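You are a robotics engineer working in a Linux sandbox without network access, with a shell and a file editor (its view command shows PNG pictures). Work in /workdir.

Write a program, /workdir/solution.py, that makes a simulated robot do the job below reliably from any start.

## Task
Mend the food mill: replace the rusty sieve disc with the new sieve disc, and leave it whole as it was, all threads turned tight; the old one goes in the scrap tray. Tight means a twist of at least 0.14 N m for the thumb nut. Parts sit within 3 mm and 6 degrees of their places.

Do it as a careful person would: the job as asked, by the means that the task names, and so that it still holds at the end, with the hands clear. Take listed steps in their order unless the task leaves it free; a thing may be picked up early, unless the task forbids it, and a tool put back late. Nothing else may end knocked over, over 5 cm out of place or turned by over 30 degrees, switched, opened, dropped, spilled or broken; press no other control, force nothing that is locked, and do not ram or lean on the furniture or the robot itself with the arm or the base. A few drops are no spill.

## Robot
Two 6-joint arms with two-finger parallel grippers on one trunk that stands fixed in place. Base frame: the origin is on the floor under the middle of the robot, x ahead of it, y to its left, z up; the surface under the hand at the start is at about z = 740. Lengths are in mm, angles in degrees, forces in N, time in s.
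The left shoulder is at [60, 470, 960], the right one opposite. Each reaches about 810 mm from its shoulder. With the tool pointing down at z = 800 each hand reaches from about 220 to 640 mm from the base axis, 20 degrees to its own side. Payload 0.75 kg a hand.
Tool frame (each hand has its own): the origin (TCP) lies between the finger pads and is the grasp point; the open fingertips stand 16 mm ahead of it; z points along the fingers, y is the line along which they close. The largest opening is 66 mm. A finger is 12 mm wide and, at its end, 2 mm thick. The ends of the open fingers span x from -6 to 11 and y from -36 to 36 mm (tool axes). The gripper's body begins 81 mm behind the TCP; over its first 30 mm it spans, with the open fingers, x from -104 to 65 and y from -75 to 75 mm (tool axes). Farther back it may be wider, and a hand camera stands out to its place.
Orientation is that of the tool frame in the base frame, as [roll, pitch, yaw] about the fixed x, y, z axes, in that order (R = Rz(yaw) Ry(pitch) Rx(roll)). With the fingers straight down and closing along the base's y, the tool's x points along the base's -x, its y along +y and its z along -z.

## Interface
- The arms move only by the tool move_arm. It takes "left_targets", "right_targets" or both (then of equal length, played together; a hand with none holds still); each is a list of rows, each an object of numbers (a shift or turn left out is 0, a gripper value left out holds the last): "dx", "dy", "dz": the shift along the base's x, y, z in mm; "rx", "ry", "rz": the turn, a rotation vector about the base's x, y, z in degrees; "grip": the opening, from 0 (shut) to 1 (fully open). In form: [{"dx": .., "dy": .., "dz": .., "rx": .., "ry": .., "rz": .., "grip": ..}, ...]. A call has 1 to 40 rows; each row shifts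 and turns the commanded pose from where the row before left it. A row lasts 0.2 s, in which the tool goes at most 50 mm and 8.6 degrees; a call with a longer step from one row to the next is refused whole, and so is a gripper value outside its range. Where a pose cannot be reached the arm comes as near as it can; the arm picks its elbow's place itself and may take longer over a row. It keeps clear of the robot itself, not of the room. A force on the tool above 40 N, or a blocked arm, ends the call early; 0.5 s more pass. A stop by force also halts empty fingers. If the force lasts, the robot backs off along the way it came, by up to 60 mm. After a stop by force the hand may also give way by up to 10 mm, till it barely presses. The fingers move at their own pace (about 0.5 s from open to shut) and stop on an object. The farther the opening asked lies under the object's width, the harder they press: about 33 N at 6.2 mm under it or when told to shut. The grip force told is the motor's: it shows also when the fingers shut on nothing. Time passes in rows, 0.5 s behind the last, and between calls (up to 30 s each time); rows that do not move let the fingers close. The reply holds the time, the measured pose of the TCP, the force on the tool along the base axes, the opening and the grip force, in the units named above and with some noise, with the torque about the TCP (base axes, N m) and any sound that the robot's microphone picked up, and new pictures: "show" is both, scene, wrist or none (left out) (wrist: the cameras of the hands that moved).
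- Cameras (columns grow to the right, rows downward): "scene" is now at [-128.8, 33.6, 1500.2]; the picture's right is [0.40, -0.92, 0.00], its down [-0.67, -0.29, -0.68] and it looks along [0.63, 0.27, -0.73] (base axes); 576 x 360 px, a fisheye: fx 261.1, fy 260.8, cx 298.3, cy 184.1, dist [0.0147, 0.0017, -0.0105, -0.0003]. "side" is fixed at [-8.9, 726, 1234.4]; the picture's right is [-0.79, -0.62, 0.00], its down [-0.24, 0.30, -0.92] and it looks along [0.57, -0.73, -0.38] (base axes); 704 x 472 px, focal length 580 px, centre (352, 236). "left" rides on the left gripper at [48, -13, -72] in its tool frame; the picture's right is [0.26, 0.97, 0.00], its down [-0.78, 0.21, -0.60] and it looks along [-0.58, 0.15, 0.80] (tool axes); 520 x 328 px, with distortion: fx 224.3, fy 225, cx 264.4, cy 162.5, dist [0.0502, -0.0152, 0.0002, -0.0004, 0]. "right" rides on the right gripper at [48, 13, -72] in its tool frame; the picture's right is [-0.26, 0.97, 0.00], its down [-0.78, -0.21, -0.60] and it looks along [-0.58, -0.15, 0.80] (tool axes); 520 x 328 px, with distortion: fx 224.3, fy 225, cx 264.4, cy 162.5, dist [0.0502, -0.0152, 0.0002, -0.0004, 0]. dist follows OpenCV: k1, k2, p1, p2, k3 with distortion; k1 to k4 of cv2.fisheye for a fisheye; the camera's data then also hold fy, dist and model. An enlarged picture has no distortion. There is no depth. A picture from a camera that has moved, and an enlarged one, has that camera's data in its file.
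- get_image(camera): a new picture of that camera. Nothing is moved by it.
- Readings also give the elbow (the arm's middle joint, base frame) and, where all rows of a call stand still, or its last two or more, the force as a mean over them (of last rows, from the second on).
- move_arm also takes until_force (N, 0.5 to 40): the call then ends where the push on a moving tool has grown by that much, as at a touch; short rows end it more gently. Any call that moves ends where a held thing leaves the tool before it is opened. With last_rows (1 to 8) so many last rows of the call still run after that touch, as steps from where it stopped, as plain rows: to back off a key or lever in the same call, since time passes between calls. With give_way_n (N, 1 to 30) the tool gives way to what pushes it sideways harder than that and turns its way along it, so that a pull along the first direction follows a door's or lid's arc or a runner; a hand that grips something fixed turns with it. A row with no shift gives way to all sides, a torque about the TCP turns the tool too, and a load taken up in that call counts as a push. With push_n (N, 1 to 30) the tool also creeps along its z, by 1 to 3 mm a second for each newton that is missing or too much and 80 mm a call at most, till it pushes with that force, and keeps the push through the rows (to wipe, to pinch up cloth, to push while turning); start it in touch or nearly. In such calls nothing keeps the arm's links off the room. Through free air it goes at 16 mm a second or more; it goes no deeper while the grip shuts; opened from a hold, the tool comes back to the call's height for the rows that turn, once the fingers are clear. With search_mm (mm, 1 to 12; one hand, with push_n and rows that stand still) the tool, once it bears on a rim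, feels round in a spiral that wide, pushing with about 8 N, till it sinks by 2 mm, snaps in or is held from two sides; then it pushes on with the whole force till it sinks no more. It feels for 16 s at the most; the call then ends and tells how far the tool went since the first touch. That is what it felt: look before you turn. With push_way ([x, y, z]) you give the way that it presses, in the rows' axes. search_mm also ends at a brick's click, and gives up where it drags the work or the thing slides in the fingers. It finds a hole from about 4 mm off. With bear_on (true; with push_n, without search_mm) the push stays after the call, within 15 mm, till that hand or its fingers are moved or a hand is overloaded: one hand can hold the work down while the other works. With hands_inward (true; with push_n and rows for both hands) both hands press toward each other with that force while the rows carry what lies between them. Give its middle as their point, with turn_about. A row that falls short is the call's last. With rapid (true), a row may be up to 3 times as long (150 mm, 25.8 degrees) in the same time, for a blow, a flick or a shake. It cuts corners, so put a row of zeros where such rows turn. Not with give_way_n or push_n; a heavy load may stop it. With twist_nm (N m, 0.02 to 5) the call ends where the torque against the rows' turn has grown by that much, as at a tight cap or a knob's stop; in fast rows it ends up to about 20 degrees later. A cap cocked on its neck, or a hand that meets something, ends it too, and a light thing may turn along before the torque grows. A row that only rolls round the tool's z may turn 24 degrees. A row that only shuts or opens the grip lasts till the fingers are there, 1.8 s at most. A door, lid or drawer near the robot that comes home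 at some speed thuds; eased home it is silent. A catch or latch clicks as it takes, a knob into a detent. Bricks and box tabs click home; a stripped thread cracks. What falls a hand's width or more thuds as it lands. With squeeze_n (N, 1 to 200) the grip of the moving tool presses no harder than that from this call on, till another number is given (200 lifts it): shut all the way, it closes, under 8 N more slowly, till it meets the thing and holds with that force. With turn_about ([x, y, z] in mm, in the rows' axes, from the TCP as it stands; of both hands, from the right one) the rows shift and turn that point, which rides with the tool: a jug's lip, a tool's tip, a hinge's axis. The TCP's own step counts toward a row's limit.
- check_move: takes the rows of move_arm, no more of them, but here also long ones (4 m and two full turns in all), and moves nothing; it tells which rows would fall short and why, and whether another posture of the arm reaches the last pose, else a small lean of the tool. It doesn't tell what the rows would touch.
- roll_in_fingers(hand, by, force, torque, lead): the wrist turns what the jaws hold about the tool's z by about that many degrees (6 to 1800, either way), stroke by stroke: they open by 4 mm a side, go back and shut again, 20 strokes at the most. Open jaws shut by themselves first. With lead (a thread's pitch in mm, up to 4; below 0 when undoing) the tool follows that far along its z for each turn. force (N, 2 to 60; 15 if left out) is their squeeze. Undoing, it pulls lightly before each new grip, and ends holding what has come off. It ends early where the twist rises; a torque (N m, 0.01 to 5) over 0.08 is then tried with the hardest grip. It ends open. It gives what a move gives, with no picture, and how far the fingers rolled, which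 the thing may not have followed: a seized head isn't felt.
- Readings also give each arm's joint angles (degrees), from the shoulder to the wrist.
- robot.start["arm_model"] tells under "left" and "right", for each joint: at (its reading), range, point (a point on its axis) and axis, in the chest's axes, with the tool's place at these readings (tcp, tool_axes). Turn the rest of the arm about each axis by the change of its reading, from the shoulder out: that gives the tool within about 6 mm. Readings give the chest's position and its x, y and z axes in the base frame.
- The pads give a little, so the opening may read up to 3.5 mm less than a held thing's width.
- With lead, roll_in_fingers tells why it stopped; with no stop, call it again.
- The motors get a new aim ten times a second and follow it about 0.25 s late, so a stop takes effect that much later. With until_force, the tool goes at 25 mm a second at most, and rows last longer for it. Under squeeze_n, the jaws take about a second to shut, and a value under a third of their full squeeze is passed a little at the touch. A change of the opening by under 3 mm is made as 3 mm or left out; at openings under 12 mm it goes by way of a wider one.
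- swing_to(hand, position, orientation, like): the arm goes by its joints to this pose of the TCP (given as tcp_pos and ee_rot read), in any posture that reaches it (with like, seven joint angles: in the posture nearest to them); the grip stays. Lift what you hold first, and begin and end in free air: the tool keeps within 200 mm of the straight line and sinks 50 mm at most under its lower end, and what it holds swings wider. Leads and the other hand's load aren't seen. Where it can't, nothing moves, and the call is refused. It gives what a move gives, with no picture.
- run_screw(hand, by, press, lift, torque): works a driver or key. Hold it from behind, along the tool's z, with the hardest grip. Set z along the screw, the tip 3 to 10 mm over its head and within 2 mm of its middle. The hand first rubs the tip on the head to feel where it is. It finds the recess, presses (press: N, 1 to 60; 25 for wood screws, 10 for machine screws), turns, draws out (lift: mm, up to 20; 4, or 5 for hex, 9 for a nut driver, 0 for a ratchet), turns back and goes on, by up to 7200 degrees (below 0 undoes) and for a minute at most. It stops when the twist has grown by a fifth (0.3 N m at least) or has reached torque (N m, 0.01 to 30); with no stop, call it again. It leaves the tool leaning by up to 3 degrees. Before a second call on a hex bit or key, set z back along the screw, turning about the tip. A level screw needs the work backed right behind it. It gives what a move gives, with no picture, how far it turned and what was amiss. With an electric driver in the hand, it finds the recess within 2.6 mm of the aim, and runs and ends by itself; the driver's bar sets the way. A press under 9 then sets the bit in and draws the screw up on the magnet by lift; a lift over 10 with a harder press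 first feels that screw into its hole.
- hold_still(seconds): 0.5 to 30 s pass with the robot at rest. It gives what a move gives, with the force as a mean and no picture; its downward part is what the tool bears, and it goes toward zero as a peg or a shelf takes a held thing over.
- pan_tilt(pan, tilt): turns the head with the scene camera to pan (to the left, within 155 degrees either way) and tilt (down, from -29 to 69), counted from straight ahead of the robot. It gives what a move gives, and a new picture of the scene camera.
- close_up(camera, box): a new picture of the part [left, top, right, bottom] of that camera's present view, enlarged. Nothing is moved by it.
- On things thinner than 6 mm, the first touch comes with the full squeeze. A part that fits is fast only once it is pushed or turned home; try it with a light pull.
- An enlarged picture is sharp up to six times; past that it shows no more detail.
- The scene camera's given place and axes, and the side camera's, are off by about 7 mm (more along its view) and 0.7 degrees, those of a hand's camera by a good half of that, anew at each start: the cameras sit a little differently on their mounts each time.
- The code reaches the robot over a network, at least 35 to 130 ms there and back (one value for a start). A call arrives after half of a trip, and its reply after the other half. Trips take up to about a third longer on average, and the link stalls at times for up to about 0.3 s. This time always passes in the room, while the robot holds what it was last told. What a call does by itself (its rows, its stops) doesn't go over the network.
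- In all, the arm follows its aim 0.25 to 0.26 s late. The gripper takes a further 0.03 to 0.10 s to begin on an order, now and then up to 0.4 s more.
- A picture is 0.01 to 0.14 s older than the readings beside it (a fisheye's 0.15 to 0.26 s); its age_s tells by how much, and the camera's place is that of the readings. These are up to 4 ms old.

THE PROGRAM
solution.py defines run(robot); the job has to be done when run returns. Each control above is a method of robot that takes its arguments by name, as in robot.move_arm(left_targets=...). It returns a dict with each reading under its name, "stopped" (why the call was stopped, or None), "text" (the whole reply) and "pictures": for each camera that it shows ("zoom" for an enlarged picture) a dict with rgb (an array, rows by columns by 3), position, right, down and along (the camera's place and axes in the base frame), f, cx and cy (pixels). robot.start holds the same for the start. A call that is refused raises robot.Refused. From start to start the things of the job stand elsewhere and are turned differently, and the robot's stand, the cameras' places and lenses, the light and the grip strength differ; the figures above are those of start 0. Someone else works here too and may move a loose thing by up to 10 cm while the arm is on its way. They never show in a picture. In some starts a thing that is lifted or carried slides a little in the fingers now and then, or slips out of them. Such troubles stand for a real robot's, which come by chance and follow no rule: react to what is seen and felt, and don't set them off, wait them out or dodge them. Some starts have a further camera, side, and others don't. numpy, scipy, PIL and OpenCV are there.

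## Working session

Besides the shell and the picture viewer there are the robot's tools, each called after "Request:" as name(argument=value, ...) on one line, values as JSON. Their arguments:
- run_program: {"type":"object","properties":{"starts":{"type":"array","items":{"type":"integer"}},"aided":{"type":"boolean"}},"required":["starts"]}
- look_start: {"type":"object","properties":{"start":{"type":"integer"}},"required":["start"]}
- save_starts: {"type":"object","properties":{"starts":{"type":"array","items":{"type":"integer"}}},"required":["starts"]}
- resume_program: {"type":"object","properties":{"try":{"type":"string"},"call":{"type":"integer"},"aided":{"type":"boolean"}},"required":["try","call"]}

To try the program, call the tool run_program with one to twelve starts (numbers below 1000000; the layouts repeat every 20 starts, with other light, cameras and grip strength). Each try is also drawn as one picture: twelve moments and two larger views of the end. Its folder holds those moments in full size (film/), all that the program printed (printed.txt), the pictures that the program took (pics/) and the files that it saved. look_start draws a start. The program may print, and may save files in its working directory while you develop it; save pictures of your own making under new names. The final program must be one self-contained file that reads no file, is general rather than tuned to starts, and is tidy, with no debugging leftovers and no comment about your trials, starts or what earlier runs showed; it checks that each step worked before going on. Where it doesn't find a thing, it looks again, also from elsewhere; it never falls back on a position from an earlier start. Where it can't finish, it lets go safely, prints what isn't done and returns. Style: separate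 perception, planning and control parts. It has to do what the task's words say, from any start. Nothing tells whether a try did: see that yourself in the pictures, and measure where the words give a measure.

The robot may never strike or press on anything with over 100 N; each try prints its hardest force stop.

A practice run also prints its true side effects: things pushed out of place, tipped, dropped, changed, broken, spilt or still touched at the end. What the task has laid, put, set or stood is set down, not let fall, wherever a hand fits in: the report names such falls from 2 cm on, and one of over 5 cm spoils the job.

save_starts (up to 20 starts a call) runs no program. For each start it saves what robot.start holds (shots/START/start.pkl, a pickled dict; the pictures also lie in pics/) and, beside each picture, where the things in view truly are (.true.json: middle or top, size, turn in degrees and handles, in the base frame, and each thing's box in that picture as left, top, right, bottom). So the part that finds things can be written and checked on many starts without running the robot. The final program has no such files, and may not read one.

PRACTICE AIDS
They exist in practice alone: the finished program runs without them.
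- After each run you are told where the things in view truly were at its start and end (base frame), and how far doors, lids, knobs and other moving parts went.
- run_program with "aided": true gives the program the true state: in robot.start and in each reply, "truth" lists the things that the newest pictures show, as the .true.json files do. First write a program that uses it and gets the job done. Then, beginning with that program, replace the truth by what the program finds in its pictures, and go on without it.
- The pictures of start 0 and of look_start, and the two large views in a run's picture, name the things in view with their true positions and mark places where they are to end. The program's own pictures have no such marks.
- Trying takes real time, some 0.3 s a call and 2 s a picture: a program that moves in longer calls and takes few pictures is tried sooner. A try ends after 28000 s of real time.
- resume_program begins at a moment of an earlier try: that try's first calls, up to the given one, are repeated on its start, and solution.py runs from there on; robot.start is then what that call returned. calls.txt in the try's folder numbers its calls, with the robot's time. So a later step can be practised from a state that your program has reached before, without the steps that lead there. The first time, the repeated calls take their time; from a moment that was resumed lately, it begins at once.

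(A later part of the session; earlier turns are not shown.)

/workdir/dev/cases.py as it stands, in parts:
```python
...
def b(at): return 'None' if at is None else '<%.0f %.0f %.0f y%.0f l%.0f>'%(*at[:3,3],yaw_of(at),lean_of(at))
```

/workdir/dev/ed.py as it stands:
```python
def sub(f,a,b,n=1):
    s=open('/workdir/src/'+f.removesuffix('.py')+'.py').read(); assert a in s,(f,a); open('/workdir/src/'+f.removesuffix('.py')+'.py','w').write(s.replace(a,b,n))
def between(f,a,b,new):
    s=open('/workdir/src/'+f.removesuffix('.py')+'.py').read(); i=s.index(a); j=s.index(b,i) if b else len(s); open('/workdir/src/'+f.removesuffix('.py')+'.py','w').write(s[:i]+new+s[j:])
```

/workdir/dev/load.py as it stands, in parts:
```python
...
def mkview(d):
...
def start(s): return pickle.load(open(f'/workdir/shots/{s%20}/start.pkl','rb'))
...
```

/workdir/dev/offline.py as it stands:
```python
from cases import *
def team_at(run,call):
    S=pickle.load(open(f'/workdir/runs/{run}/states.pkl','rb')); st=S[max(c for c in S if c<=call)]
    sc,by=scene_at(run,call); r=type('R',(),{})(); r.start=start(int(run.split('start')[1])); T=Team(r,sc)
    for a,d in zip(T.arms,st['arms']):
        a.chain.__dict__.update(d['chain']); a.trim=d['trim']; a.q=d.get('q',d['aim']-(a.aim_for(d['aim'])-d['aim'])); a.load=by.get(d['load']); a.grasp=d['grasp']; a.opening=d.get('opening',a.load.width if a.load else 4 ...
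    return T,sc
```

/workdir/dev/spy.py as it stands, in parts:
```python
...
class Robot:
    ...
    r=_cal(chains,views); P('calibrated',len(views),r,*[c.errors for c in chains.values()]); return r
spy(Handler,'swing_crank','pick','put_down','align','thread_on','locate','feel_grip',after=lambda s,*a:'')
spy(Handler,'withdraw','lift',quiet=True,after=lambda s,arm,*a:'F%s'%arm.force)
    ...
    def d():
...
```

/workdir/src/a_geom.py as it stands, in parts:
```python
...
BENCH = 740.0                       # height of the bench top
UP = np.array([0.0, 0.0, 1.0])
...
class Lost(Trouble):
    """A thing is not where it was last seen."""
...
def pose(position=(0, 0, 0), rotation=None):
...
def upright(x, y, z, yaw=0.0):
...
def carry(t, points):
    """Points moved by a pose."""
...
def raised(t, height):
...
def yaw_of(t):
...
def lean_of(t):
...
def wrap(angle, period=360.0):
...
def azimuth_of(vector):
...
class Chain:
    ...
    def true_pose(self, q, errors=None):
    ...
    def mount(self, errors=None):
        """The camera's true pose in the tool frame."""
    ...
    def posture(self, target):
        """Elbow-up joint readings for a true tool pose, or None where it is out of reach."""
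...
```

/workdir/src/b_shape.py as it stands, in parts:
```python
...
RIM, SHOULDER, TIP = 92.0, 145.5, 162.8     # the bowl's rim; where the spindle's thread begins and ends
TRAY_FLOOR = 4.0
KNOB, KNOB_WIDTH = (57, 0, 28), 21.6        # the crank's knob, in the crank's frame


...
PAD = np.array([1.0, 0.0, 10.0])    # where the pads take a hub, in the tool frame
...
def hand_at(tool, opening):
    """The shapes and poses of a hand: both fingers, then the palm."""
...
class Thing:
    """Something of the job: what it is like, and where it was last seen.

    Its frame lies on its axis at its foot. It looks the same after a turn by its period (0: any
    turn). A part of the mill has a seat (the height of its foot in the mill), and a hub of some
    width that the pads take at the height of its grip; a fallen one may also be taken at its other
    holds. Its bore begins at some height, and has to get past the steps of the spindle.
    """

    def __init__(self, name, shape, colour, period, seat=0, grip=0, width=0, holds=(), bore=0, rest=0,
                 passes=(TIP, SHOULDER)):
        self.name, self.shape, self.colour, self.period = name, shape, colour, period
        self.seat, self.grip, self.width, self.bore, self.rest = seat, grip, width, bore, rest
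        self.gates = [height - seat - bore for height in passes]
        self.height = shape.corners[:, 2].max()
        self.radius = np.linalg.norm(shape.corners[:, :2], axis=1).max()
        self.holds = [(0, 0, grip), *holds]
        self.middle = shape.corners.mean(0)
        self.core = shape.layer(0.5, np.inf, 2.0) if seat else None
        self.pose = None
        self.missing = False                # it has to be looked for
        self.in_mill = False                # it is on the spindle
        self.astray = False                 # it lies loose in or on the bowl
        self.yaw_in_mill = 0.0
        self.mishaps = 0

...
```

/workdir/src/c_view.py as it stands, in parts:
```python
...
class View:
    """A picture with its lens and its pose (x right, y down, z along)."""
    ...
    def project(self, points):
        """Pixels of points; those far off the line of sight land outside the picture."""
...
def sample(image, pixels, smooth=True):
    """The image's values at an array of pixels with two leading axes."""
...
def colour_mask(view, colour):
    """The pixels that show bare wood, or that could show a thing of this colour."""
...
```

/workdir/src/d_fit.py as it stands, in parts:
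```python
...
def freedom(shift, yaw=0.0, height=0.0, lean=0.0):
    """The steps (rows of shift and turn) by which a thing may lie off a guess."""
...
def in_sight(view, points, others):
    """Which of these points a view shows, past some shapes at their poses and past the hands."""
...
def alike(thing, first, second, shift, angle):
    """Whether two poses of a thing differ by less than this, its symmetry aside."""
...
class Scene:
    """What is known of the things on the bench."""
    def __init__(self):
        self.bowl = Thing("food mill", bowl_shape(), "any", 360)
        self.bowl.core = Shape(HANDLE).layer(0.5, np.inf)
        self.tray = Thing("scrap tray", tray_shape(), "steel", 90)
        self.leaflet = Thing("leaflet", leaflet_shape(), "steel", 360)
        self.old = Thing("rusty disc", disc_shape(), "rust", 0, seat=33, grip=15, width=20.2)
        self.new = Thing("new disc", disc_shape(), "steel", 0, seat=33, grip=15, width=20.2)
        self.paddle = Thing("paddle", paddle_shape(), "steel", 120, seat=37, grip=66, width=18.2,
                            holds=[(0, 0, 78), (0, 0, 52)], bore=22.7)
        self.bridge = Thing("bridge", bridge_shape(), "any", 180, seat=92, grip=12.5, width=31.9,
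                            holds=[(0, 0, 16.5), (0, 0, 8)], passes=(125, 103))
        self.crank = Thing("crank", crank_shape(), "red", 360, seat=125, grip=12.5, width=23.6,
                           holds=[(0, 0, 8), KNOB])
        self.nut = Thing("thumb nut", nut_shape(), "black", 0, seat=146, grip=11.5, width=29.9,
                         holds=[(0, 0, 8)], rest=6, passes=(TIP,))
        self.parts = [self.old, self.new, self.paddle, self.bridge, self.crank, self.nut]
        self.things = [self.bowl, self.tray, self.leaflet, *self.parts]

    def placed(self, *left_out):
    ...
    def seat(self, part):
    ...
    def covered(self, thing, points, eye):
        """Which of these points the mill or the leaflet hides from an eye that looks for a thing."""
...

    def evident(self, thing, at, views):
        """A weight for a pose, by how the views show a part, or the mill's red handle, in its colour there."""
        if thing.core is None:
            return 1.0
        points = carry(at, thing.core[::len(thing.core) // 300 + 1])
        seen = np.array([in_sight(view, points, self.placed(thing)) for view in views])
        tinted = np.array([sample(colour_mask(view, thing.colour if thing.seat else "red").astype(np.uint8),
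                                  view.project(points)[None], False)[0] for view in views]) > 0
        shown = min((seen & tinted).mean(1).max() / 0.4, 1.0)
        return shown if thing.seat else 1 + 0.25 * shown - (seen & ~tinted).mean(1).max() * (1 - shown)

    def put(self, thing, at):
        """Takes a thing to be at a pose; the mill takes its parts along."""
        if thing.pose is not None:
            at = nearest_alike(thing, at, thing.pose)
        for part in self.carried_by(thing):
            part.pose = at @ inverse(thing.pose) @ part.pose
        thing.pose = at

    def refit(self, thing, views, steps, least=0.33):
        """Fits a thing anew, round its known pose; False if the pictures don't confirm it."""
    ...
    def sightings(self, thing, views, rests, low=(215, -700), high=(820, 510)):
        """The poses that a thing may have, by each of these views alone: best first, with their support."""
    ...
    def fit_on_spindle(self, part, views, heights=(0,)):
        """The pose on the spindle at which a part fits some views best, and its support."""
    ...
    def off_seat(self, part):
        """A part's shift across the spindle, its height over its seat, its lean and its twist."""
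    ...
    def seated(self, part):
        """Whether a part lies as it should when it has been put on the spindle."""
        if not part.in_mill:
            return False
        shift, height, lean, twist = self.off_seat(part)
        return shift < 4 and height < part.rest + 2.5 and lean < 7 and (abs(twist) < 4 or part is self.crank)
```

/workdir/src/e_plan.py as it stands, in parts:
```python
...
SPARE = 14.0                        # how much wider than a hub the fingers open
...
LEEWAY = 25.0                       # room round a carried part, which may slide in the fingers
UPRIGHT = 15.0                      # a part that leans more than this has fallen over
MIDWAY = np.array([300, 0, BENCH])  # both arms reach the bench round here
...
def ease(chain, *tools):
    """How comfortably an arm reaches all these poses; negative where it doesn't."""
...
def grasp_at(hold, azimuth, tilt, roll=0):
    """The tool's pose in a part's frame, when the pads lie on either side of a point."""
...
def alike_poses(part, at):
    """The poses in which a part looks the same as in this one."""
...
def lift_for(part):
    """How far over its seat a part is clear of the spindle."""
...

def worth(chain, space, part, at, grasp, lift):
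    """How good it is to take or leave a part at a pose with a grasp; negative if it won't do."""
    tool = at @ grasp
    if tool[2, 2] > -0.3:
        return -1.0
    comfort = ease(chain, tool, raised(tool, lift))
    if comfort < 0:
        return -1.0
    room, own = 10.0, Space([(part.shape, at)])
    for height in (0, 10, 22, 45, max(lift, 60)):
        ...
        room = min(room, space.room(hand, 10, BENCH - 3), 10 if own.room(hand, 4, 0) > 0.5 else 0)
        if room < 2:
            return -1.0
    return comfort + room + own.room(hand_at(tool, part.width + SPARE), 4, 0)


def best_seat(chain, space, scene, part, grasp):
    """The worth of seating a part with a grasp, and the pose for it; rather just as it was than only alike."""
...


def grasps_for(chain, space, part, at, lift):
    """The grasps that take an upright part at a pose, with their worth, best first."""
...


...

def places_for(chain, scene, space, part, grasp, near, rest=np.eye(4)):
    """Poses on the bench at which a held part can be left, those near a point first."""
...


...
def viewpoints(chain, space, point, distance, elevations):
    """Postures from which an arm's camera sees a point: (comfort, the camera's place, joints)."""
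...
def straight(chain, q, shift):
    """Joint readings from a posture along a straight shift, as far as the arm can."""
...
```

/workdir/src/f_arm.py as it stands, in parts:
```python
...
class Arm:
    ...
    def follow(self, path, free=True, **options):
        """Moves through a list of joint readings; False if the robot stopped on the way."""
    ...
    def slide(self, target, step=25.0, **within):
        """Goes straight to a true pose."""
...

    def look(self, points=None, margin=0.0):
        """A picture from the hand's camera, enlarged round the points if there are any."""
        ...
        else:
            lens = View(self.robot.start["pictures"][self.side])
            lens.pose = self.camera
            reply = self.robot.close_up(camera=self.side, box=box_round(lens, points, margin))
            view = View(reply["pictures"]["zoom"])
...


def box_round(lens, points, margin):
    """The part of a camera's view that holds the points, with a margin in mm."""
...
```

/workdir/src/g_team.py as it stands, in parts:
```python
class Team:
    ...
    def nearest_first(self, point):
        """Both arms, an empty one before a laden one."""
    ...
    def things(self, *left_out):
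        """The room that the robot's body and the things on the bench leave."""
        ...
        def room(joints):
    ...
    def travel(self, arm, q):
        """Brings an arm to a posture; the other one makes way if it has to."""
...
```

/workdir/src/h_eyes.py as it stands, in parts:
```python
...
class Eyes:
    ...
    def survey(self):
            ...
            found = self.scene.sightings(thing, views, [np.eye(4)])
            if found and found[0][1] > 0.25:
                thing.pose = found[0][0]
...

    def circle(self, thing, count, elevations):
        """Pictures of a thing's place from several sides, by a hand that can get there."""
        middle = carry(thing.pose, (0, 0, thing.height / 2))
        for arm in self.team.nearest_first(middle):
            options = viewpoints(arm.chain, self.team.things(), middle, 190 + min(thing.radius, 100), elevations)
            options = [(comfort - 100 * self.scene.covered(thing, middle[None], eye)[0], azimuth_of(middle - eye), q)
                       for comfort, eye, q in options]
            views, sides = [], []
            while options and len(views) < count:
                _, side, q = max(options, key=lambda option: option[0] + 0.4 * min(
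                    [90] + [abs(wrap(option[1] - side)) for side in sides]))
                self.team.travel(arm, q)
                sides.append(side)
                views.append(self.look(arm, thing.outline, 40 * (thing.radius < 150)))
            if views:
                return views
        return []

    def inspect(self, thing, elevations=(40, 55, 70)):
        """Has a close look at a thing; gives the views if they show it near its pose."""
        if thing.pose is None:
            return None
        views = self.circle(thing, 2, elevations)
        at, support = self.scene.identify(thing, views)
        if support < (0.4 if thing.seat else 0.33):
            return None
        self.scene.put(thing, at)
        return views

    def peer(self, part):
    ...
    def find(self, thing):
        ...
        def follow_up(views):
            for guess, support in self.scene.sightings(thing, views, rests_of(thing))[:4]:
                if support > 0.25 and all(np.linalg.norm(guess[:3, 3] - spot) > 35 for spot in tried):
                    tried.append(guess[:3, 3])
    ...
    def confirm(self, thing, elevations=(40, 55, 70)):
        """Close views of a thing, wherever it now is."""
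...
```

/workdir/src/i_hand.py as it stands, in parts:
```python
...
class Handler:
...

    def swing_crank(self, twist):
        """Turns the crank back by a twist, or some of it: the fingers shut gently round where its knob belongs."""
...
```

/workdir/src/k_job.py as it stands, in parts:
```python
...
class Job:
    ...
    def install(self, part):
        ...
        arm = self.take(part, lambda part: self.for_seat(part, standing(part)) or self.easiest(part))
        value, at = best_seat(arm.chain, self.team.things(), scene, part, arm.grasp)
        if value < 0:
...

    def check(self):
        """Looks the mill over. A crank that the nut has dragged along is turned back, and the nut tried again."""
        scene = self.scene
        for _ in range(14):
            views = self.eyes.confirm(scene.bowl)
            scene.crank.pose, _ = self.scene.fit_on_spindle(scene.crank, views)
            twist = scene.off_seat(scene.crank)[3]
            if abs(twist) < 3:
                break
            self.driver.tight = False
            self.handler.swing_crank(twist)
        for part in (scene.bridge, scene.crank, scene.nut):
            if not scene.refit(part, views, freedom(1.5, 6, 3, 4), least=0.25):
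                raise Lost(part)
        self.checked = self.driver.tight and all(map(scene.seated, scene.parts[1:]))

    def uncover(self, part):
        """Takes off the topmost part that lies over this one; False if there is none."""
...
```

```bash
cd /workdir; for n in 482 740 1094; do sed -n "$((n-9)),${n}p" runs/040_start46/log.txt | grep -E "settle|grip|STOP|refit" | cut -c1-170 | sed -e 's/  */ /g'; echo; done; grep -A1 "feel_grip(right)" runs/040_start46/log.txt | grep "new disc" | cut -c1-150 | sed -e 's/  */ /g' | head -24
```

```text
 445 refit(new disc, [V90], arr) -> True s0.68 d[-0.61 -0.44 -0.95 0. 0. 0.07] <499.1 2.0 739.0 y17.1 l0.0>
 446 grip(right, 34.20) -> 34.00 F[-2.7 -2.4 -0.1]
 447 settle(right, <496.8 -0.6 787.5 y-132.9 l154.0>) -> 0.51 [ 0.54 0.54 -0.97 0.1 0.05 -0.01]
 448 refit(new disc, [V91], arr) -> True s0.64 d[-0.08 0.01 -0.18 0. 0. 0.08] <499.1 2.0 738.9 y17.1 l0.0>
 449 settle(right, <496.7 -0.6 771.3 y-132.9 l154.0>) -> 0.75 [-0.58 0.49 0.44 0.12 0.04 0.16]
 453 settle(right, <496.7 -0.6 763.3 y-132.9 l154.0>) -> 0.60 [-0.15 -0.33 0.07 0.12 -0.19 0.04]
 454 grip(right, 0) -> 20.00 F[-3.2 -2.3 1. ]
 457 STOP move_arm stopped in row 8 (right hand): the held thing left the tool; the commanded pose is now the measured one

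 649 refit(new disc, [V126], arr) -> True s0.69 d[-0.24 -0.64 -0.75 0. 0. 0.08] <500.8 1.9 739.2 y17.1 l0.0>
 650 grip(right, 34.20) -> 33.60 F[-2.6 -2.4 0.2]
 651 settle(right, <498.4 -0.6 787.7 y-132.9 l154.0>) -> 0.93 [ 1.24 0.65 1.93 0.11 -0.2 -0.01]
 652 refit(new disc, [V127], arr) -> True s0.64 d[-0.18 0.85 -0.06 0. 0. 0.13] <500.6 2.8 739.2 y17.1 l0.0>
 653 settle(right, <498.2 0.2 771.6 y-132.9 l154.0>) -> 0.59 [ 0.2 -0.56 0.3 -0.03 -0.06 -0.01]
 654 settle(right, <498.2 0.2 763.6 y-132.9 l154.0>) -> 0.33 [ 0.16 -0.12 -0.33 0.03 -0.06 -0.08]
 655 grip(right, 0) -> 18.80 F[0. 0.5 0.4]
 658 STOP move_arm stopped in row 8 (right hand): the held thing left the tool; the commanded pose is now the measured one

 922 refit(new disc, [V174], arr) -> True s0.69 d[-0.67 0. -0.92 0. 0. 0.08] <499.3 2.8 739.1 y17.0 l0.0>
 923 grip(right, 34.20) -> 33.60 F[ 1.8 0.4 -1.4]
 925 settle(right, <496.9 0.3 787.5 y-133.0 l154.0>) -> 0.23 [-0.34 -0.03 -0.25 -0.06 0.2 0.03]
 926 refit(new disc, [V175], arr) -> True s0.66 d[-0.22 -0.64 -0.58 0. 0. 0.13] <499.1 2.2 738.5 y17.0 l0.0>
 927 settle(right, <496.7 -0.4 770.9 y-133.0 l154.0>) -> 0.70 [ 0.21 0.67 -0.03 0.14 -0.12 0.13]
 931 settle(right, <496.7 -0.4 762.9 y-133.0 l154.0>) -> 0.86 [-0.21 -0.47 -0.71 -0.01 -0.02 0.04]
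 932 grip(right, 0) -> 18.60 F[-1.1 -2.8 -0.7]
 934 STOP move_arm stopped in row 6 (right hand): the held thing left the tool; the commanded pose is now the measured one

 324 refit(new disc, [V72], arr) -> True s0.37 d[ 0.41 1.39 -7.67 9.62 0.47 0.07] <316.5 -452.8 774.9 y0.3 l10.2>
 328 refit(new disc, [V73], arr) -> True s0.67 d[-1.97 -0.03 -8.53 -2.78 9.48 0.39] <373.8 21.3 774.0 y-76.8 l9.9>
 380 refit(new disc, [V80], arr) -> True s0.68 d[-0.29 0.07 0.54 0.62 0.67 -0. ] <397.5 20.2 783.7 y-43.5 l0.8>
 382 refit(new disc, [V81], arr) -> True s0.63 d[-0.14 -0.33 -1.01 -1.79 1.09 -0.01] <497.3 1.4 782.1 y18.1 l2.1>
 411 refit(new disc, [V84], arr) -> True s0.63 d[ 0.07 0.13 -0.76 -1.73 1.52 0.02] <497.9 4.7 782.5 y18.3 l2.3>
 413 refit(new disc, [V85], arr) -> True s0.64 d[ 0.24 -0.06 0.15 -0.05 0.03 0. ] <496.2 0.3 782.9 y17.3 l0.3>
 434 refit(new disc, [V88], arr) -> True s0.64 d[ 0.1 0.13 0.04 -1.62 1.58 0.01] <499.0 4.1 782.2 y17.0 l2.6>
 436 refit(new disc, [V89], arr) -> True s0.65 d[-0.03 -0.27 -0.13 -0.12 0.16 0. ] <496.8 -0.2 782.5 y17.2 l0.4>
 487 refit(new disc, [V100], arr) -> True s0.63 d[ 0.61 0.74 -0.4 -1.92 1.79 -0. ] <501.2 6.1 782.7 y17.4 l2.5>
 489 refit(new disc, [V101], arr) -> True s0.64 d[ 0.48 -0.16 0.69 0.08 -0.13 0. ] <497.7 0.1 783.8 y17.2 l0.1>
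 514 refit(new disc, [V104], arr) -> True s0.64 d[-0.05 -0.15 -0.84 -1.46 1.33 -0.01] <499.9 1.1 782.6 y16.7 l2.1>
 516 refit(new disc, [V105], arr) -> True s0.66 d[-0.03 0. 0.01 -0.06 0.09 0. ] <497.2 -0.0 784.1 y17.0 l0.1>
 538 refit(new disc, [V108], arr) -> True s0.65 d[ 0.12 0.13 -0.12 -1.77 1.82 -0.01] <501.0 2.2 784.1 y16.9 l2.2>
 540 refit(new disc, [V109], arr) -> True s0.67 d[-0.12 -0.12 0.21 -0.08 0.12 -0. ] <496.9 -0.4 783.1 y17.4 l0.3>
 565 refit(new disc, [V112], arr) -> True s0.66 d[-0.11 -0.09 0.62 -1.99 2.06 0. ] <499.0 1.5 783.9 y17.0 l2.8>
 567 refit(new disc, [V113], arr) -> True s0.67 d[ 0.07 0.13 -0.22 -0.19 0.2 0. ] <495.2 -1.2 782.5 y17.3 l0.8>
 590 refit(new disc, [V116], arr) -> True s0.66 d[ 0.12 0.34 0.78 -2.03 1.97 -0. ] <497.7 0.7 778.5 y17.1 l3.0>
 592 refit(new disc, [V117], arr) -> True s0.67 d[ 0.11 -0.17 -0.1 -0.21 0.01 0. ] <497.2 1.4 781.3 y17.3 l0.6>
 615 refit(new disc, [V120], arr) -> True s0.65 d[-0.18 -0.13 -1.64 -1.76 1.8 0.01] <500.4 2.9 781.5 y16.9 l2.2>
 617 refit(new disc, [V121], arr) -> True s0.66 d[-0.17 0.23 0.21 -0.14 0.26 -0. ] <496.0 -0.6 782.4 y17.2 l0.6>
 637 refit(new disc, [V124], arr) -> True s0.66 d[ 0.18 -0.03 1.01 -1.79 1.72 0.01] <499.4 2.7 784.5 y17.4 l2.5>
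 639 refit(new disc, [V125], arr) -> True s0.67 d[-0.15 0.22 -0.29 -0.15 0.17 -0. ] <495.9 -0.0 782.5 y17.3 l0.6>
 690 refit(new disc, [V136], arr) -> True s0.65 d[ 0.12 -0.13 -0.39 -1.84 1.64 0.01] <496.6 2.6 783.0 y17.5 l2.5>
 692 refit(new disc, [V137], arr) -> True s0.67 d[-0.13 -0.16 -0.66 -0.17 0.27 0. ] <497.3 -1.2 781.8 y17.0 l0.6>
```

```bash
cd /workdir/dev; cat > t_seat.py <<'E'
from offline import *
for run,call in (('040_start46',312),('040_start52',354),('040_start47',340),('040_start45',330)):
    T,sc=team_at(run,call); part=sc.new; sp=T.things(part); ch=T.arms[0].chain
    print(run,b(sc.bowl.pose))
    for tilt,grip in ((26,15),(29,15),(26,13),(23,15)):
        g=grasp_at((0,0,grip),0,tilt); out=[]
        for at in alike_poses(part,sc.seat(part)):
            tool=at@g; e=ease(ch,tool,raised(tool,lift_for(part)))
            rooms=[sp.room(hand_at(raised(tool,h),part.width+SPARE),10,BENCH-3) for h in (0,10,22,45,lift_for(part))]
            if e>0: out.append('%d:%d/%.1f'%(azimuth_of(tool[:3,2]),e,min(rooms)))
        print(' ',tilt,grip,' '.join(out))
E
python t_seat.py
```

```text
040_start46 <370 -148 740 y-61 l0>
  26 15 -61:17/-4.0 -51:17/-3.4 -41:17/-3.9 -31:17/2.5 -21:17/2.4 -11:17/2.4 -1:14/2.5 8:10/2.4 18:6/2.5 28:3/2.4 68:5/2.4 78:8/2.4 88:12/2.5 98:16/-3.9 108:16/-3.4 118:16/-4.0 128:16/-3.4 138:17/-3.9 148:17/2.5 158:16/2.4 168:15/2.4 178:13/2.5 -171:11/2.4 -161:7/2.5 -151:2/2.4 -111:4/2.4 -101:9/2.4 -91:13/2.5 -81:14/-3.9 -71:15/-3.4
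  29 15 -61:16/-8.5 -51:16/-8.1 -41:16/-8.2 -31:16/-0.9 -21:16/-0.9 -11:16/-0.9 -1:13/-0.9 8:9/-0.9 18:5/-0.9 68:3/-0.9 78:7/-0.9 88:11/-0.9 98:15/-8.2 108:16/-8.1 118:16/-8.5 128:16/-8.1 138:16/-8.2 148:16/-0.9 158:15/-0.9 168:13/-0.9 178:12/-0.9 -171:9/-0.9 -161:6/-0.9 -151:2/-0.9 -111:4/-0.9 -101:8/-0.9 -91:10/-0.9 -81:13/-8.2 -71:14/-8.1
  26 13 -61:17/-5.8 -51:17/-4.7 -41:17/-5.8 -31:17/1.2 -21:17/1.2 -11:17/1.2 -1:14/1.2 8:10/1.2 18:6/1.2 28:2/1.2 68:4/1.3 78:8/1.2 88:12/1.2 98:16/-5.8 108:16/-4.7 118:16/-5.8 128:16/-4.7 138:17/-5.8 148:17/1.2 158:16/1.2 168:14/1.3 178:13/1.1 -171:11/1.1 -161:7/1.3 -151:2/1.2 -111:4/1.2 -101:9/1.2 -91:13/1.2 -81:14/-5.8 -71:15/-4.7
  23 15 -61:17/-1.8 -51:17/-1.8 -41:17/-1.8 -31:17/-1.8 -21:17/-1.8 -11:17/-1.8 -1:16/-1.8 8:12/-1.8 18:9/-1.8 28:6/-1.8 38:4/-1.8 48:3/-1.8 58:5/-1.8 68:7/-1.8 78:10/-1.8 88:14/-1.8 98:17/-1.8 108:17/-1.8 118:17/-1.8 128:17/-1.8 138:17/-1.8 148:17/-1.8 158:17/-1.8 168:16/-1.8 178:15/-1.8 -171:12/-1.8 -161:7/-1.8 -151:2/-1.8 -111:4/-1.8 -101:9/-1.8 -91:14/-1.8 -81:15/-1.8 -71:17/-1.8
040_start52 <340 -127 740 y-149 l0>
  26 15 -149:4/-4.0 -109:2/2.4 -99:7/2.4 -89:11/2.5 -79:13/2.4 -69:15/2.5 -59:16/2.4 -49:16/2.5 -39:16/2.4 -29:16/2.5 -19:16/2.4 -9:16/2.4 0:16/2.5 10:12/-3.9 20:8/-3.4 30:4/-4.0 70:4/2.4 80:8/2.4 90:12/2.5 100:16/2.4 110:17/2.5 120:17/2.4 130:17/2.5 140:17/2.4 150:17/2.5 160:17/2.4 170:15/2.4 -179:14/2.5 -169:12/-3.9 -159:9/-3.4
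  29 15 -149:4/-8.5 -109:2/-0.9 -99:6/-0.9 -89:9/-0.9 -79:12/-0.9 -69:13/-0.9 -59:15/-0.9 -49:16/-0.9 -39:16/-0.9 -29:16/-0.9 -19:16/-0.9 -9:15/-0.9 0:15/-0.9 10:10/-8.2 20:6/-8.1 30:2/-8.5 70:2/-0.9 80:7/-0.9 90:11/-0.9 100:15/-0.9 110:16/-0.9 120:16/-0.9 130:16/-0.9 140:17/-0.9 150:17/-0.9 160:16/-0.9 170:14/-0.9 -179:12/-0.9 -169:9/-8.2 -159:7/-8.1
  26 13 -149:4/-5.8 -109:2/1.2 -99:7/1.2 -89:11/1.2 -79:13/1.2 -69:15/1.2 -59:16/1.2 -49:16/1.3 -39:16/1.1 -29:16/1.1 -19:16/1.3 -9:16/1.2 0:15/1.2 10:11/-5.8 20:8/-4.7 30:4/-5.8 70:4/1.2 80:8/1.3 90:12/1.1 100:16/1.1 110:17/1.3 120:17/1.2 130:17/1.2 140:17/1.2 150:17/1.2 160:17/1.2 170:15/1.2 -179:14/1.2 -169:12/-5.8 -159:9/-4.7
  23 15 -149:4/-1.8 -109:2/-1.8 -99:7/-1.8 -89:12/-1.8 -79:15/-1.8 -69:16/-1.8 -59:17/-1.8 -49:17/-1.8 -39:17/-1.8 -29:17/-1.8 -19:17/-1.8 -9:17/-1.8 0:17/-1.8 10:13/-1.8 20:10/-1.8 30:7/-1.8 40:5/-1.8 50:4/-1.8 60:5/-1.8 70:7/-1.8 80:10/-1.8 90:14/-1.8 100:18/-1.8 110:18/-1.8 120:17/-1.8 130:17/-1.8 140:17/-1.8 150:17/-1.8 160:17/-1.8 170:17/-1.8 -179:15/-1.8 -169:14/-1.8 -159:9/-1.8
040_start47 <356 -128 740 y-101 l0>
  26 15 -101:7/-4.0 -91:11/-3.4 -81:13/-3.9 -71:14/2.5 -61:15/2.4 -51:16/2.4 -41:16/2.5 -31:16/2.4 -21:16/2.5 -11:16/2.4 -1:15/2.5 8:11/2.4 18:7/2.5 28:3/2.4 68:3/-3.4 78:7/-4.0 88:11/-3.4 98:15/-3.9 108:17/2.5 118:17/2.4 128:17/2.4 138:17/2.5 148:17/2.4 158:16/2.5 168:15/2.4 178:13/2.5 -171:12/2.4 -161:9/2.5 -151:4/2.4 -111:2/-3.4
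  29 15 -101:6/-8.5 -91:9/-8.1 -81:11/-8.2 -71:13/-0.9 -61:14/-0.9 -51:16/-0.9 -41:16/-0.9 -31:16/-0.9 -21:16/-0.9 -11:16/-0.9 -1:14/-0.9 8:10/-0.9 18:6/-0.9 78:5/-8.5 88:9/-8.1 98:14/-8.2 108:16/-0.9 118:16/-0.9 128:17/-0.9 138:17/-0.9 148:17/-0.9 158:15/-0.9 168:14/-0.9 178:12/-0.9 -171:10/-0.9 -161:7/-0.9 -151:4/-0.9 -111:2/-8.1
  26 13 -101:7/-5.8 -91:11/-4.7 -81:12/-5.8 -71:14/1.2 -61:15/1.2 -51:16/1.2 -41:16/1.2 -31:16/1.2 -21:16/1.2 -11:16/1.2 -1:15/1.3 8:11/1.1 18:7/1.1 28:3/1.3 68:3/-4.7 78:6/-5.8 88:10/-4.7 98:15/-5.8 108:17/1.2 118:17/1.2 128:17/1.3 138:17/1.1 148:17/1.1 158:16/1.3 168:15/1.2 178:13/1.2 -171:12/1.2 -161:9/1.2 -151:4/1.2 -111:2/-4.7
  23 15 -101:7/-1.8 -91:12/-1.8 -81:14/-1.8 -71:15/-1.8 -61:16/-1.8 -51:17/-1.8 -41:17/-1.8 -31:17/-1.8 -21:17/-1.8 -11:17/-1.8 -1:16/-1.8 8:13/-1.8 18:9/-1.8 28:6/-1.8 38:4/-1.8 48:3/-1.8 58:4/-1.8 68:6/-1.8 78:9/-1.8 88:12/-1.8 98:16/-1.8 108:18/-1.8 118:18/-1.8 128:18/-1.8 138:17/-1.8 148:17/-1.8 158:17/-1.8 168:16/-1.8 178:15/-1.8 -171:14/-1.8 -161:9/-1.8 -151:4/-1.8 -111:2/-1.8
040_start45 <437 -98 740 y-83 l0>
  26 15 -63:6/-3.9 -53:8/2.5 -43:10/2.4 -33:13/2.4 -23:15/2.5 -13:17/2.4 -3:18/2.5 6:18/2.4 16:15/2.5 26:12/2.4 36:10/2.5 46:10/2.4 56:11/2.4 66:13/2.5 76:17/-3.9 86:18/-3.4 96:18/-4.0 106:16/-3.4 116:14/-3.9 126:12/2.5 136:10/2.4 146:7/2.4 156:5/2.5
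  29 15 -63:4/-8.2 -53:7/-0.9 -43:10/-0.9 -33:12/-0.9 -23:14/-0.9 -13:16/-0.9 -3:17/-0.9 6:16/-0.9 16:12/-0.9 26:8/-0.9 36:6/-0.9 46:5/-0.9 56:7/-0.9 66:10/-0.9 76:14/-8.2 86:18/-8.1 96:17/-8.5 106:16/-8.1 116:14/-8.2 126:11/-0.9 136:9/-0.9 146:6/-0.9 156:3/-0.9
  26 13 -63:5/-5.8 -53:8/1.2 -43:10/1.2 -33:12/1.2 -23:15/1.2 -13:17/1.2 -3:18/1.2 6:18/1.2 16:15/1.3 26:12/1.1 36:10/1.1 46:10/1.3 56:11/1.2 66:13/1.2 76:16/-5.8 86:18/-4.7 96:18/-5.8 106:16/-4.7 116:14/-5.8 126:12/1.2 136:10/1.2 146:7/1.3 156:5/1.1
  23 15 -73:4/-1.8 -63:7/-1.8 -53:9/-1.8 -43:11/-1.8 -33:13/-1.8 -23:15/-1.8 -13:17/-1.8 -3:19/-1.8 6:19/-1.8 16:18/-1.8 26:16/-1.8 36:15/-1.8 46:15/-1.8 56:15/-1.8 66:17/-1.8 76:20/-1.8 86:19/-1.8 96:19/-1.8 106:17/-1.8 116:15/-1.8 126:13/-1.8 136:11/-1.8 146:8/-1.8 156:6/-1.8
```

```bash
cd /workdir; python - <<'E'
import re,glob,collections
R=collections.defaultdict(list)
for f in sorted(glob.glob('runs/039_*/log.txt')+glob.glob('runs/040_*/log.txt')):
    cur=None; seen=0
    for l in open(f):
        m=re.search(r'pick\((\w+), (.*?), <.* l([\d.]+)>',l)
        if m: cur=m[2]; seen=0; nom=float(m[3])
        m=re.search(r'lower\(\w+, <.* l([\d.]+)>',l)
        if m and cur and not seen:
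            seen=1
            if 'start46' not in f or len(R[cur])%4==0 or 1: R[cur].append(round(nom-float(m[1]),1))
for k,v in R.items(): print(k,sorted(v))
E
```

```text
thumb nut [-1.4, -1.4, -1.3, -1.3, -1.2, -1.1, -1.1, -1.1, -1.0, -1.0, -0.8, -0.7, -0.7, -0.6, -0.5, 1.1, 1.2, 1.5, 1.6, 1.8, 1.8, 1.8, 1.9, 1.9, 2.0, 2.1, 2.2, 2.2, 2.5, 2.6, 2.7, 2.7, 2.9, 4.0]
crank [-19.9, -5.1, -4.0, -3.5, -3.3, -3.2, -3.1, -3.1, -3.0, -2.9, -2.8, -2.7, -2.7, -2.6, -2.6, -2.6, -2.5, -2.5, -2.4, -2.4, -2.0, -2.0, -0.6, -0.4, -0.3, -0.2, -0.1, 0.2, 0.2, 0.2, 0.2, 0.5, 0.7, 1.2, 1.3, 1.8]
bridge [-1.7, -1.1, -1.1, -1.1, -0.8, -0.6, -0.4, -0.4, -0.3, -0.3, -0.3, -0.2, -0.2, -0.2, -0.2, -0.2, -0.2, -0.1, -0.1, 0.0, 0.0, 0.0, 0.1, 0.2, 0.2, 0.2, 0.2, 0.2, 0.3, 0.4, 1.0, 1.1, 1.1, 1.3, 1.3, 1.9, 2.1]
paddle [-1.0, -0.9, -0.5, -0.5, -0.5, -0.5, -0.3, -0.3, -0.2, -0.2, -0.2, -0.2, -0.2, -0.2, -0.2, -0.1, -0.1, 0.0, 0.0, 0.0, 0.0, 0.1, 0.1, 0.2, 0.2, 0.2, 0.2, 0.3, 0.3, 0.3, 0.3, 0.3, 0.4, 0.6, 0.6, 0.7, 1.7]
rusty disc [-1.3, -1.2, -1.2, -1.1, -1.1, -1.0, -0.8, -0.7, -0.7, -0.4, -0.3, -0.1, 0.0, 0.0, 0.0, 0.1, 0.2, 0.2, 0.3, 0.8, 0.8, 0.9, 1.1, 1.3, 1.3, 1.3, 1.3, 1.4, 1.5, 1.5, 1.6, 1.6, 1.8, 5.5]
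new disc [-1.5, -1.1, -1.1, -1.0, -0.8, -0.7, -0.5, -0.4, -0.4, -0.3, -0.3, -0.3, -0.3, -0.3, -0.2, -0.1, 0.0, 0.0, 0.0, 0.0, 0.1, 0.1, 0.2, 0.2, 0.3, 0.3, 0.3, 0.3, 0.3, 0.3, 0.3, 0.4, 0.4, 0.5, 0.8, 0.9, 1.0, 1.1, 1.1, 1.2, 1.3, 1.3, 1.3, 1.3, 1.4, 1.4, 1.4, 1.4, 1.4, 1.4, 1.5, 1.5, 1.6, 1.6, 1.6, 1.6, 1.6, 1.6, 1.6, 1.6, 1.7, 1.8, 1.8, 1.8, 1.8, 1.9, 1.9, 1.9, 1.9, 2.0, 2.1, 2.1, 2.1, 2.2, 2.2, 2.3, 2.4, 2.4, 2.4, 2.4, 2.4, 2.4, 2.5, 2.5, 2.6, 2.6, 2.6, 2.7, 2.7, 2.7, 2.8, 2.8, 2.8, 2.8, 2.8, 2.9, 2.9, 3.0, 3.0, 3.1, 3.1, 3.3]
```

```bash
cd /workdir/dev; cat > e1.py <<'E'
from ed import *
# held parts may be seated with less room
sub('e_plan','''def worth(chain, space, part, at, grasp, lift):
    """How good it is to take or leave a part at a pose with a grasp; negative if it won't do."""''','''def worth(chain, space, part, at, grasp, lift, needed=2.0):
    """How good it is to take or leave a part at a pose with a grasp; negative without the needed room."""''')
sub('e_plan','''        if room < 2:
            return -1.0''','''        if room < needed:
            return -1.0''')
between('e_plan','def best_seat(','def grasps_for','''def best_seat(chain, space, scene, part, grasp, needed=2.0):
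    """The worth of seating a part with a grasp, and the pose for it; rather just as it was than only alike."""
    options = [(worth(chain, space, part, at, grasp, lift_for(part), needed) * (0.1 if index and part.period else 1), at)
               for index, at in enumerate(alike_poses(part, scene.seat(part)))]
    return max(options, key=lambda option: option[0])


''')
sub('k_job','''best_seat(arm.chain, self.team.things(), scene, part, arm.grasp)''','''best_seat(arm.chain, self.team.things(), scene, part, arm.grasp, -GIVE)''')
sub('e_plan','''UPRIGHT = 15.0 ''','''GIVE = 1.5                          # by so much a part on the spindle can yield to the hand
UPRIGHT = 15.0 ''')
# the mill is known by its handle
between('d_fit','    def evident(','    def put(','''    def evident(self, thing, at, views):
        """From 0 to 1, how well the views show a part, or the mill's red handle, in its colour at a pose."""
        if thing.core is None:
            return 1.0
        points, colour = carry(at, thing.core[::len(thing.core) // 300 + 1]), thing.colour if thing.seat else "red"
        shares = [(sample(colour_mask(view, colour).astype(np.uint8), view.project(points)[None], False)[0]
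                   * in_sight(view, points, self.placed(thing))).mean() for view in views]
        return min(max(shares) / 0.4, 1.0)

''')
sub('f_arm','''    def look(self, points=None, margin=0.0):''','''    def lens(self, q):
        """Where the hand's camera would look in a posture, and what the fingers would cover."""
        lens, tool = View(self.robot.start["pictures"][self.side]), self.chain.true_pose(q)
        lens.pose, lens.hands = tool @ self.chain.mount(), hand_at(tool, self.opening)[:2]
        return lens

    def look(self, points=None, margin=0.0):''')
sub('f_arm','''            lens = View(self.robot.start["pictures"][self.side])
            lens.pose = self.camera
            reply = self.robot.close_up(camera=self.side, box=box_round(lens, points, margin))''','''            reply = self.robot.close_up(camera=self.side, box=box_round(self.lens(self.q), points, margin))''')
between('h_eyes','    def circle(','    def inspect(','''    def circle(self, thing, count, elevations):
        """Pictures of a thing's place from several sides, by a hand that can get there.

        The first one shows what tells the thing: all of it, or the mill's handle.
        """
        middle = carry(thing.pose, (0, 0, thing.height / 2))
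        telling = thing.outline if thing.core is None else carry(thing.pose, thing.core[::len(thing.core) // 40])
        for arm in self.team.nearest_first(middle):
            options = viewpoints(arm.chain, self.team.things(), middle, 190 + min(thing.radius, 100), elevations)
            options = [(comfort - 100 * self.scene.covered(thing, middle[None], eye)[0], azimuth_of(middle - eye), q)
                       for comfort, eye, q in options]
            views, sides = [], []

            def merit(option):
                value, side, q = option
                if sides:
                    return value + 0.4 * min(90, *(abs(wrap(side - other)) for other in sides))
                return value + 40 * in_sight(arm.lens(q), telling, []).mean()

            while options and len(views) < count:
                _, side, q = max(options, key=merit)
                self.team.travel(arm, q)
                sides.append(side)
                views.append(self.look(arm, thing.outline, 40 * (thing.radius < 150)))
            if views:
                return views
        return []

''')
E
python e1.py; cd ..; grep -h "sightings(food mill, \[V1,V2,V3\]" runs/039_*/log.txt runs/040_*/log.txt | sed -E 's/.*-> \[\[(<[^>]*>,[0-9.]+)\],\[(<[^>]*>,[0-9.]+).*/\1 \2/'; cd dev; cat > t_yaw.py <<'E'
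from offline import *
import sys
for d in sorted(glob.glob('/workdir/runs/039_*/views.pkl')+glob.glob('/workdir/runs/040_*/views.pkl')):
    run=d.split('/')[3]; V=pickle.load(open(d,'rb')); views=[mkview(V[i]) for i in (1,2,3)]
    sc=Scene(); S=sc.sightings(sc.bowl,views,[np.eye(4)])
    at=S[0][0]; pts=carry(at,sc.bowl.core[::5])
    sh=[(sample(colour_mask(v,'red').astype(np.uint8),v.project(pts)[None],False)[0]).mean() for v in views]
    T,sc2=team_at(run,68); t=sc2.bowl; t.pose=upright(*t.pose[:3,3],yaw_of(at)); arm=T.nearest_first(t.pose[:3,3])[0]
    middle=carry(t.pose,(0,0,t.height/2)); telling=carry(t.pose,t.core[::len(t.core)//40]); arm.opening=66
    o=viewpoints(arm.chain,T.things(),middle,290,(40,55,70)); best=max(o,key=lambda o:o[0]+40*in_sight(arm.lens(o[2]),telling,[]).mean())
    print(run,[(b(a),round(s,2)) for a,s in S[:1]],[round(s,2) for a,s in S if not alike(t,a,at,20,10)][:1],np.round(sh,2),'first view share',in_sight(arm.lens(best[2]),telling,[]).mean().round(2),round(best[0]))
E
python t_yaw.py
```

```text
<471.5 -87.8 740.0 y-47.6 l0.0>,0.51 <471.5 -87.8 740.0 y131.6 l0.0>,0.12
<343.0 -134.1 740.0 y-75.7 l0.0>,0.51 <343.6 -133.6 740.0 y-76.4 l0.0>,0.38
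<372.2 -152.4 740.0 y-86.8 l0.0>,0.55 <372.2 -152.3 740.0 y92.3 l0.0>,0.17
<417.7 -137.3 740.0 y-128.9 l0.0>,0.40 <417.8 -137.6 740.0 y-128.7 l0.0>,0.34
<347.8 -47.6 740.0 y-122.1 l0.0>,0.61 <421.0 252.5 740.0 y93.8 l0.0>,0.14
<363.6 -136.4 740.0 y-116.1 l0.0>,0.61 <363.1 -136.7 740.0 y-117.0 l0.0>,0.47
<434.1 -103.5 740.0 y-83.2 l0.0>,0.65 <433.4 -102.6 740.0 y-82.9 l0.0>,0.45
<392.9 -150.1 740.0 y-60.3 l0.0>,0.49 <392.9 -151.0 740.0 y-60.5 l0.0>,0.38
<375.4 -143.4 740.0 y-102.9 l0.0>,0.66 <375.9 -143.0 740.0 y-104.1 l0.0>,0.51
<379.8 -153.7 740.0 y-81.4 l0.0>,0.48 <379.6 -154.0 740.0 y-81.6 l0.0>,0.38
<426.4 7.7 740.0 y-91.5 l0.0>,0.47 <395.0 276.9 740.0 y106.6 l0.0>,0.19
<375.6 -45.2 740.0 y-64.9 l0.0>,0.43 <370.2 253.2 740.0 y73.3 l0.0>,0.16
<352.8 -49.1 740.0 y-120.7 l0.0>,0.50 <418.1 257.6 740.0 y95.0 l0.0>,0.15
<366.8 -39.4 740.0 y-64.0 l0.0>,0.47 <356.8 269.1 740.0 y79.6 l0.0>,0.04
<440.6 -93.4 740.0 y-84.4 l0.0>,0.45 <441.0 -99.5 740.0 y-48.1 l0.0>,0.22
<388.8 -148.8 740.0 y-61.2 l0.0>,0.54 <389.6 -148.8 740.0 y-57.4 l0.0>,0.37
<359.8 -125.8 740.0 y-100.8 l0.0>,0.47 <359.7 -125.2 740.0 y-127.4 l0.0>,0.33
<383.0 -134.8 740.0 y-129.0 l0.0>,0.60 <382.6 -135.0 740.0 y-129.0 l0.0>,0.47
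<390.0 -105.7 740.0 y-41.3 l0.0>,0.65 <389.9 -105.7 740.0 y-41.3 l0.0>,0.47
<351.1 -134.0 740.0 y-76.7 l0.0>,0.45 <351.3 -134.4 740.0 y-76.3 l0.0>,0.41
039_start0 [('<471 -88 740 y-48 l0>', np.float64(0.4))] [np.float64(0.07)] [0. 1. 0.] first view share 1.0 23
039_start2 [('<418 -137 740 y-129 l0>', np.float64(0.32))] [np.float64(0.0)] [0.   0.94 0.  ] first view share 1.0 24
039_start23 [('<364 -136 740 y-116 l0>', np.float64(0.49))] [np.float64(0.0)] [0. 1. 0.] first view share 1.0 25
039_start27 [('<375 -143 740 y-103 l0>', np.float64(0.53))] [np.float64(0.0)] [0. 1. 0.] first view share 1.0 24
039_start28 [('<380 -154 740 y-81 l0>', np.float64(0.38))] [np.float64(0.0)] [0. 1. 0.] first view share 1.0 24
039_start29 [('<426 8 740 y-91 l0>', np.float64(0.38))] [np.float64(0.15)] [0.   1.   0.99] first view share 1.0 24
039_start4 [('<376 -45 740 y-65 l0>', np.float64(0.34))] [np.float64(0.12)] [0.   1.   0.72] first view share 1.0 23
040_start41 [('<353 -49 740 y-121 l0>', np.float64(0.4))] [np.float64(0.11)] [0.   0.99 0.5 ] first view share 1.0 25
040_start44 [('<367 -39 740 y-64 l0>', np.float64(0.37))] [np.float64(0.02)] [0.   0.96 0.77] first view share 1.0 23
040_start45 [('<441 -93 740 y-84 l0>', np.float64(0.37))] [np.float64(0.04)] [0.   0.93 0.17] first view share 0.98 24
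040_start46 [('<389 -149 740 y-61 l0>', np.float64(0.43))] [np.float64(0.02)] [0. 1. 0.] first view share 1.0 23
040_start47 [('<360 -126 740 y-101 l0>', np.float64(0.37))] [np.float64(0.0)] [0.   0.93 0.  ] first view share 1.0 24
040_start50 [('<383 -135 740 y-129 l0>', np.float64(0.48))] [np.float64(0.0)] [0.   0.99 0.  ] first view share 1.0 25
040_start51 [('<390 -106 740 y-41 l0>', np.float64(0.52))] [np.float64(0.14)] [0. 1. 0.] first view share 1.0 25
040_start52 [('<351 -134 740 y-77 l0>', np.float64(0.36))] [np.float64(0.0)] [0.   0.94 0.  ] first view share 1.0 23
```

```bash
cd /workdir/dev; cat > e1.py <<'E'
from ed import *
sub('h_eyes','if found and found[0][1] > 0.25:','if found and found[0][1] > 0.15:')
sub('h_eyes','if support > 0.25 and all(','if support > 0.2 and all(')
sub('b_shape','''KNOB, KNOB_WIDTH = (57, 0, 28), 21.6        # the crank's knob, in the crank's frame
''','''KNOB = (57, 0, 28)                          # the crank's knob, in the crank's frame
''')
sub('b_shape','''    holds. Its bore begins at some height, and has to get past the steps of the spindle.
''','''    holds. Its bore begins at some height, and has to get past the steps of the spindle. A part that
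    spins on the spindle has a lever: the point and the width of a piece that it can be turned by.
''')
sub('b_shape','''                 passes=(TIP, SHOULDER)):
''','''                 passes=(TIP, SHOULDER), lever=None):
''')
sub('b_shape','''self.seat, self.grip, self.width, self.bore, self.rest = seat, grip, width, bore, rest
''','''self.seat, self.grip, self.width, self.bore, self.rest, self.lever = seat, grip, width, bore, rest, lever
''')
sub('d_fit','holds=[(0, 0, 78), (0, 0, 52)], bore=22.7)','holds=[(0, 0, 78), (0, 0, 52)], bore=22.7, lever=((38, 0, 15), 4.5))')
sub('d_fit','holds=[(0, 0, 8), KNOB])','holds=[(0, 0, 8), KNOB], lever=(KNOB, 21.6))')
sub('d_fit','''        """Whether a part lies as it should when it has been put on the spindle."""''','''        """Whether a part lies as it should when it has been put on the spindle; one that spins may lie turned."""''')
sub('d_fit','(abs(twist) < 4 or part is self.crank)','(abs(twist) < 4 or bool(part.lever))')
sub('e_plan','''def places_for(''','''def pinches(chain, space, part, at, opening, lift):
    """The tool's poses at which shutting fingers would turn a part on the spindle to a pose, with their worth."""
    tools = [alike_pose @ grasp_at(part.lever[0], azimuth, tilt) for alike_pose in alike_poses(part, at)
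             for azimuth in (0, 180) for tilt in (0, 15, -15, 22, 30)]
    for tool in tools:
        comfort = ease(chain, tool, raised(tool, lift))
        room = min(space.room(hand_at(raised(tool, height), opening), 8) for height in np.arange(0, lift, 12))
        if comfort > 0 and room > 3:
            yield comfort + 3 * room - abs(180 - lean_of(tool)) / 5, tool


def places_for(''')
between('i_hand','    def swing_crank(',None,'''    def spin_back(self, part):
        """Turns a part on the spindle back toward its place: the fingers shut gently round where its lever belongs.

        False if no hand gets there.
        """
        (point, width), twist = part.lever, self.scene.off_seat(part)[3]
        step = np.clip(twist, -14, 14)
        goal = self.scene.seat(part) @ upright(0, 0, 0, twist - step)
        opening, lift = width + SPARE + 2 * point[0] * np.radians(abs(step)), TIP + 25 - part.seat - point[2]
        for arm in self.team.nearest_first(goal[:3, 3]):
            options = list(pinches(arm.chain, self.team.things(part), part, goal, opening, lift))
            if options:
                arm.focus, tool = PAD, max(options, key=lambda option: option[0])[1]
                self.team.travel(arm, arm.chain.posture(raised(tool, lift)))
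                arm.grip(opening)
                for height in (lift, 30, 0):
                    arm.slide(raised(tool, height), 10, across=0.6 + height / 30, height=3, angle=1.5)
                arm.grip(width, 3)
                arm.grip(width + SPARE)
                arm.follow(straight(arm.chain, arm.q, lift * UP))
                return True
        return False
''')
between('k_job','    def check(','    def uncover(','''    def check(self):
        """Looks the mill over. What has spun out of place is turned back; after the crank, the nut is tried again."""
        scene = self.scene
        for _ in range(14):
            views = self.eyes.confirm(scene.bowl)
            for part in (scene.crank, scene.paddle):
                part.pose, _ = scene.fit_on_spindle(part, views)
            spun = [part for part in (scene.crank, scene.paddle) if abs(scene.off_seat(part)[3]) > 3.2]
            if not any(map(self.handler.spin_back, spun)):
                break
            self.driver.tight &= scene.crank not in spun
        for part in (scene.bridge, scene.crank, scene.nut):
            if not scene.refit(part, views, freedom(1.5, 6, 3, 4), least=0.25):
                raise Lost(part)
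        self.checked = self.driver.tight and all(map(scene.seated, scene.parts[1:]))

''')
E
python e1.py; sed -i "s/'swing_crank'/'spin_back'/" spy.py; cat > t_pinch.py <<'E'
from offline import *
for d in sorted(glob.glob('/workdir/runs/039_*/views.pkl')+glob.glob('/workdir/runs/040_*/views.pkl')):
    run=d.split('/')[3]; T,sc=team_at(run,68); out=[]
    for part in (sc.crank,sc.paddle):
        point,width=part.lever; opening=width+SPARE+2*point[0]*np.radians(8); lift=TIP+25-part.seat-point[2]
        for arm in T.arms:
            o=list(pinches(arm.chain,T.things(part),part,sc.seat(part),opening,lift))
            out.append('%s %s %d %s'%(part.name,arm.side,len(o),max([(round(v),round(lean_of(t))) for v,t in o],default=None)))
    print(run,out)
E
python t_pinch.py; grep -n "CHECKPOINT next: check" ../runs/040_start50/log.txt ../runs/040_start41/log.txt
```

```text
039_start0 ['crank right 9 (47, 180)', 'crank left 0 None', 'paddle right 0 None', 'paddle left 0 None']
039_start2 ['crank right 10 (47, 180)', 'crank left 0 None', 'paddle right 0 None', 'paddle left 0 None']
039_start23 ['crank right 10 (48, 180)', 'crank left 0 None', 'paddle right 0 None', 'paddle left 0 None']
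039_start27 ['crank right 6 (48, 180)', 'crank left 0 None', 'paddle right 0 None', 'paddle left 0 None']
039_start28 ['crank right 7 (48, 180)', 'crank left 0 None', 'paddle right 0 None', 'paddle left 0 None']
039_start29 ['crank right 4 (48, 180)', 'crank left 2 (29, 158)', 'paddle right 0 None', 'paddle left 0 None']
039_start4 ['crank right 9 (47, 180)', 'crank left 1 (30, 150)', 'paddle right 0 None', 'paddle left 0 None']
040_start41 ['crank right 10 (47, 180)', 'crank left 2 (28, 158)', 'paddle right 0 None', 'paddle left 0 None']
040_start44 ['crank right 9 (48, 180)', 'crank left 1 (30, 150)', 'paddle right 0 None', 'paddle left 0 None']
040_start45 ['crank right 9 (48, 180)', 'crank left 0 None', 'paddle right 0 None', 'paddle left 0 None']
040_start46 ['crank right 10 (47, 180)', 'crank left 0 None', 'paddle right 0 None', 'paddle left 0 None']
040_start47 ['crank right 7 (48, 180)', 'crank left 0 None', 'paddle right 0 None', 'paddle left 0 None']
040_start50 ['crank right 10 (47, 180)', 'crank left 0 None', 'paddle right 0 None', 'paddle left 0 None']
040_start51 ['crank right 10 (47, 180)', 'crank left 0 None', 'paddle right 0 None', 'paddle left 0 None']
040_start52 ['crank right 7 (48, 180)', 'crank left 0 None', 'paddle right 0 None', 'paddle left 0 None']
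../runs/040_start50/log.txt:801: 845  CHECKPOINT next: check the mill 868s 257MB
../runs/040_start41/log.txt:770: 826  CHECKPOINT next: check the mill 817s 257MB
```

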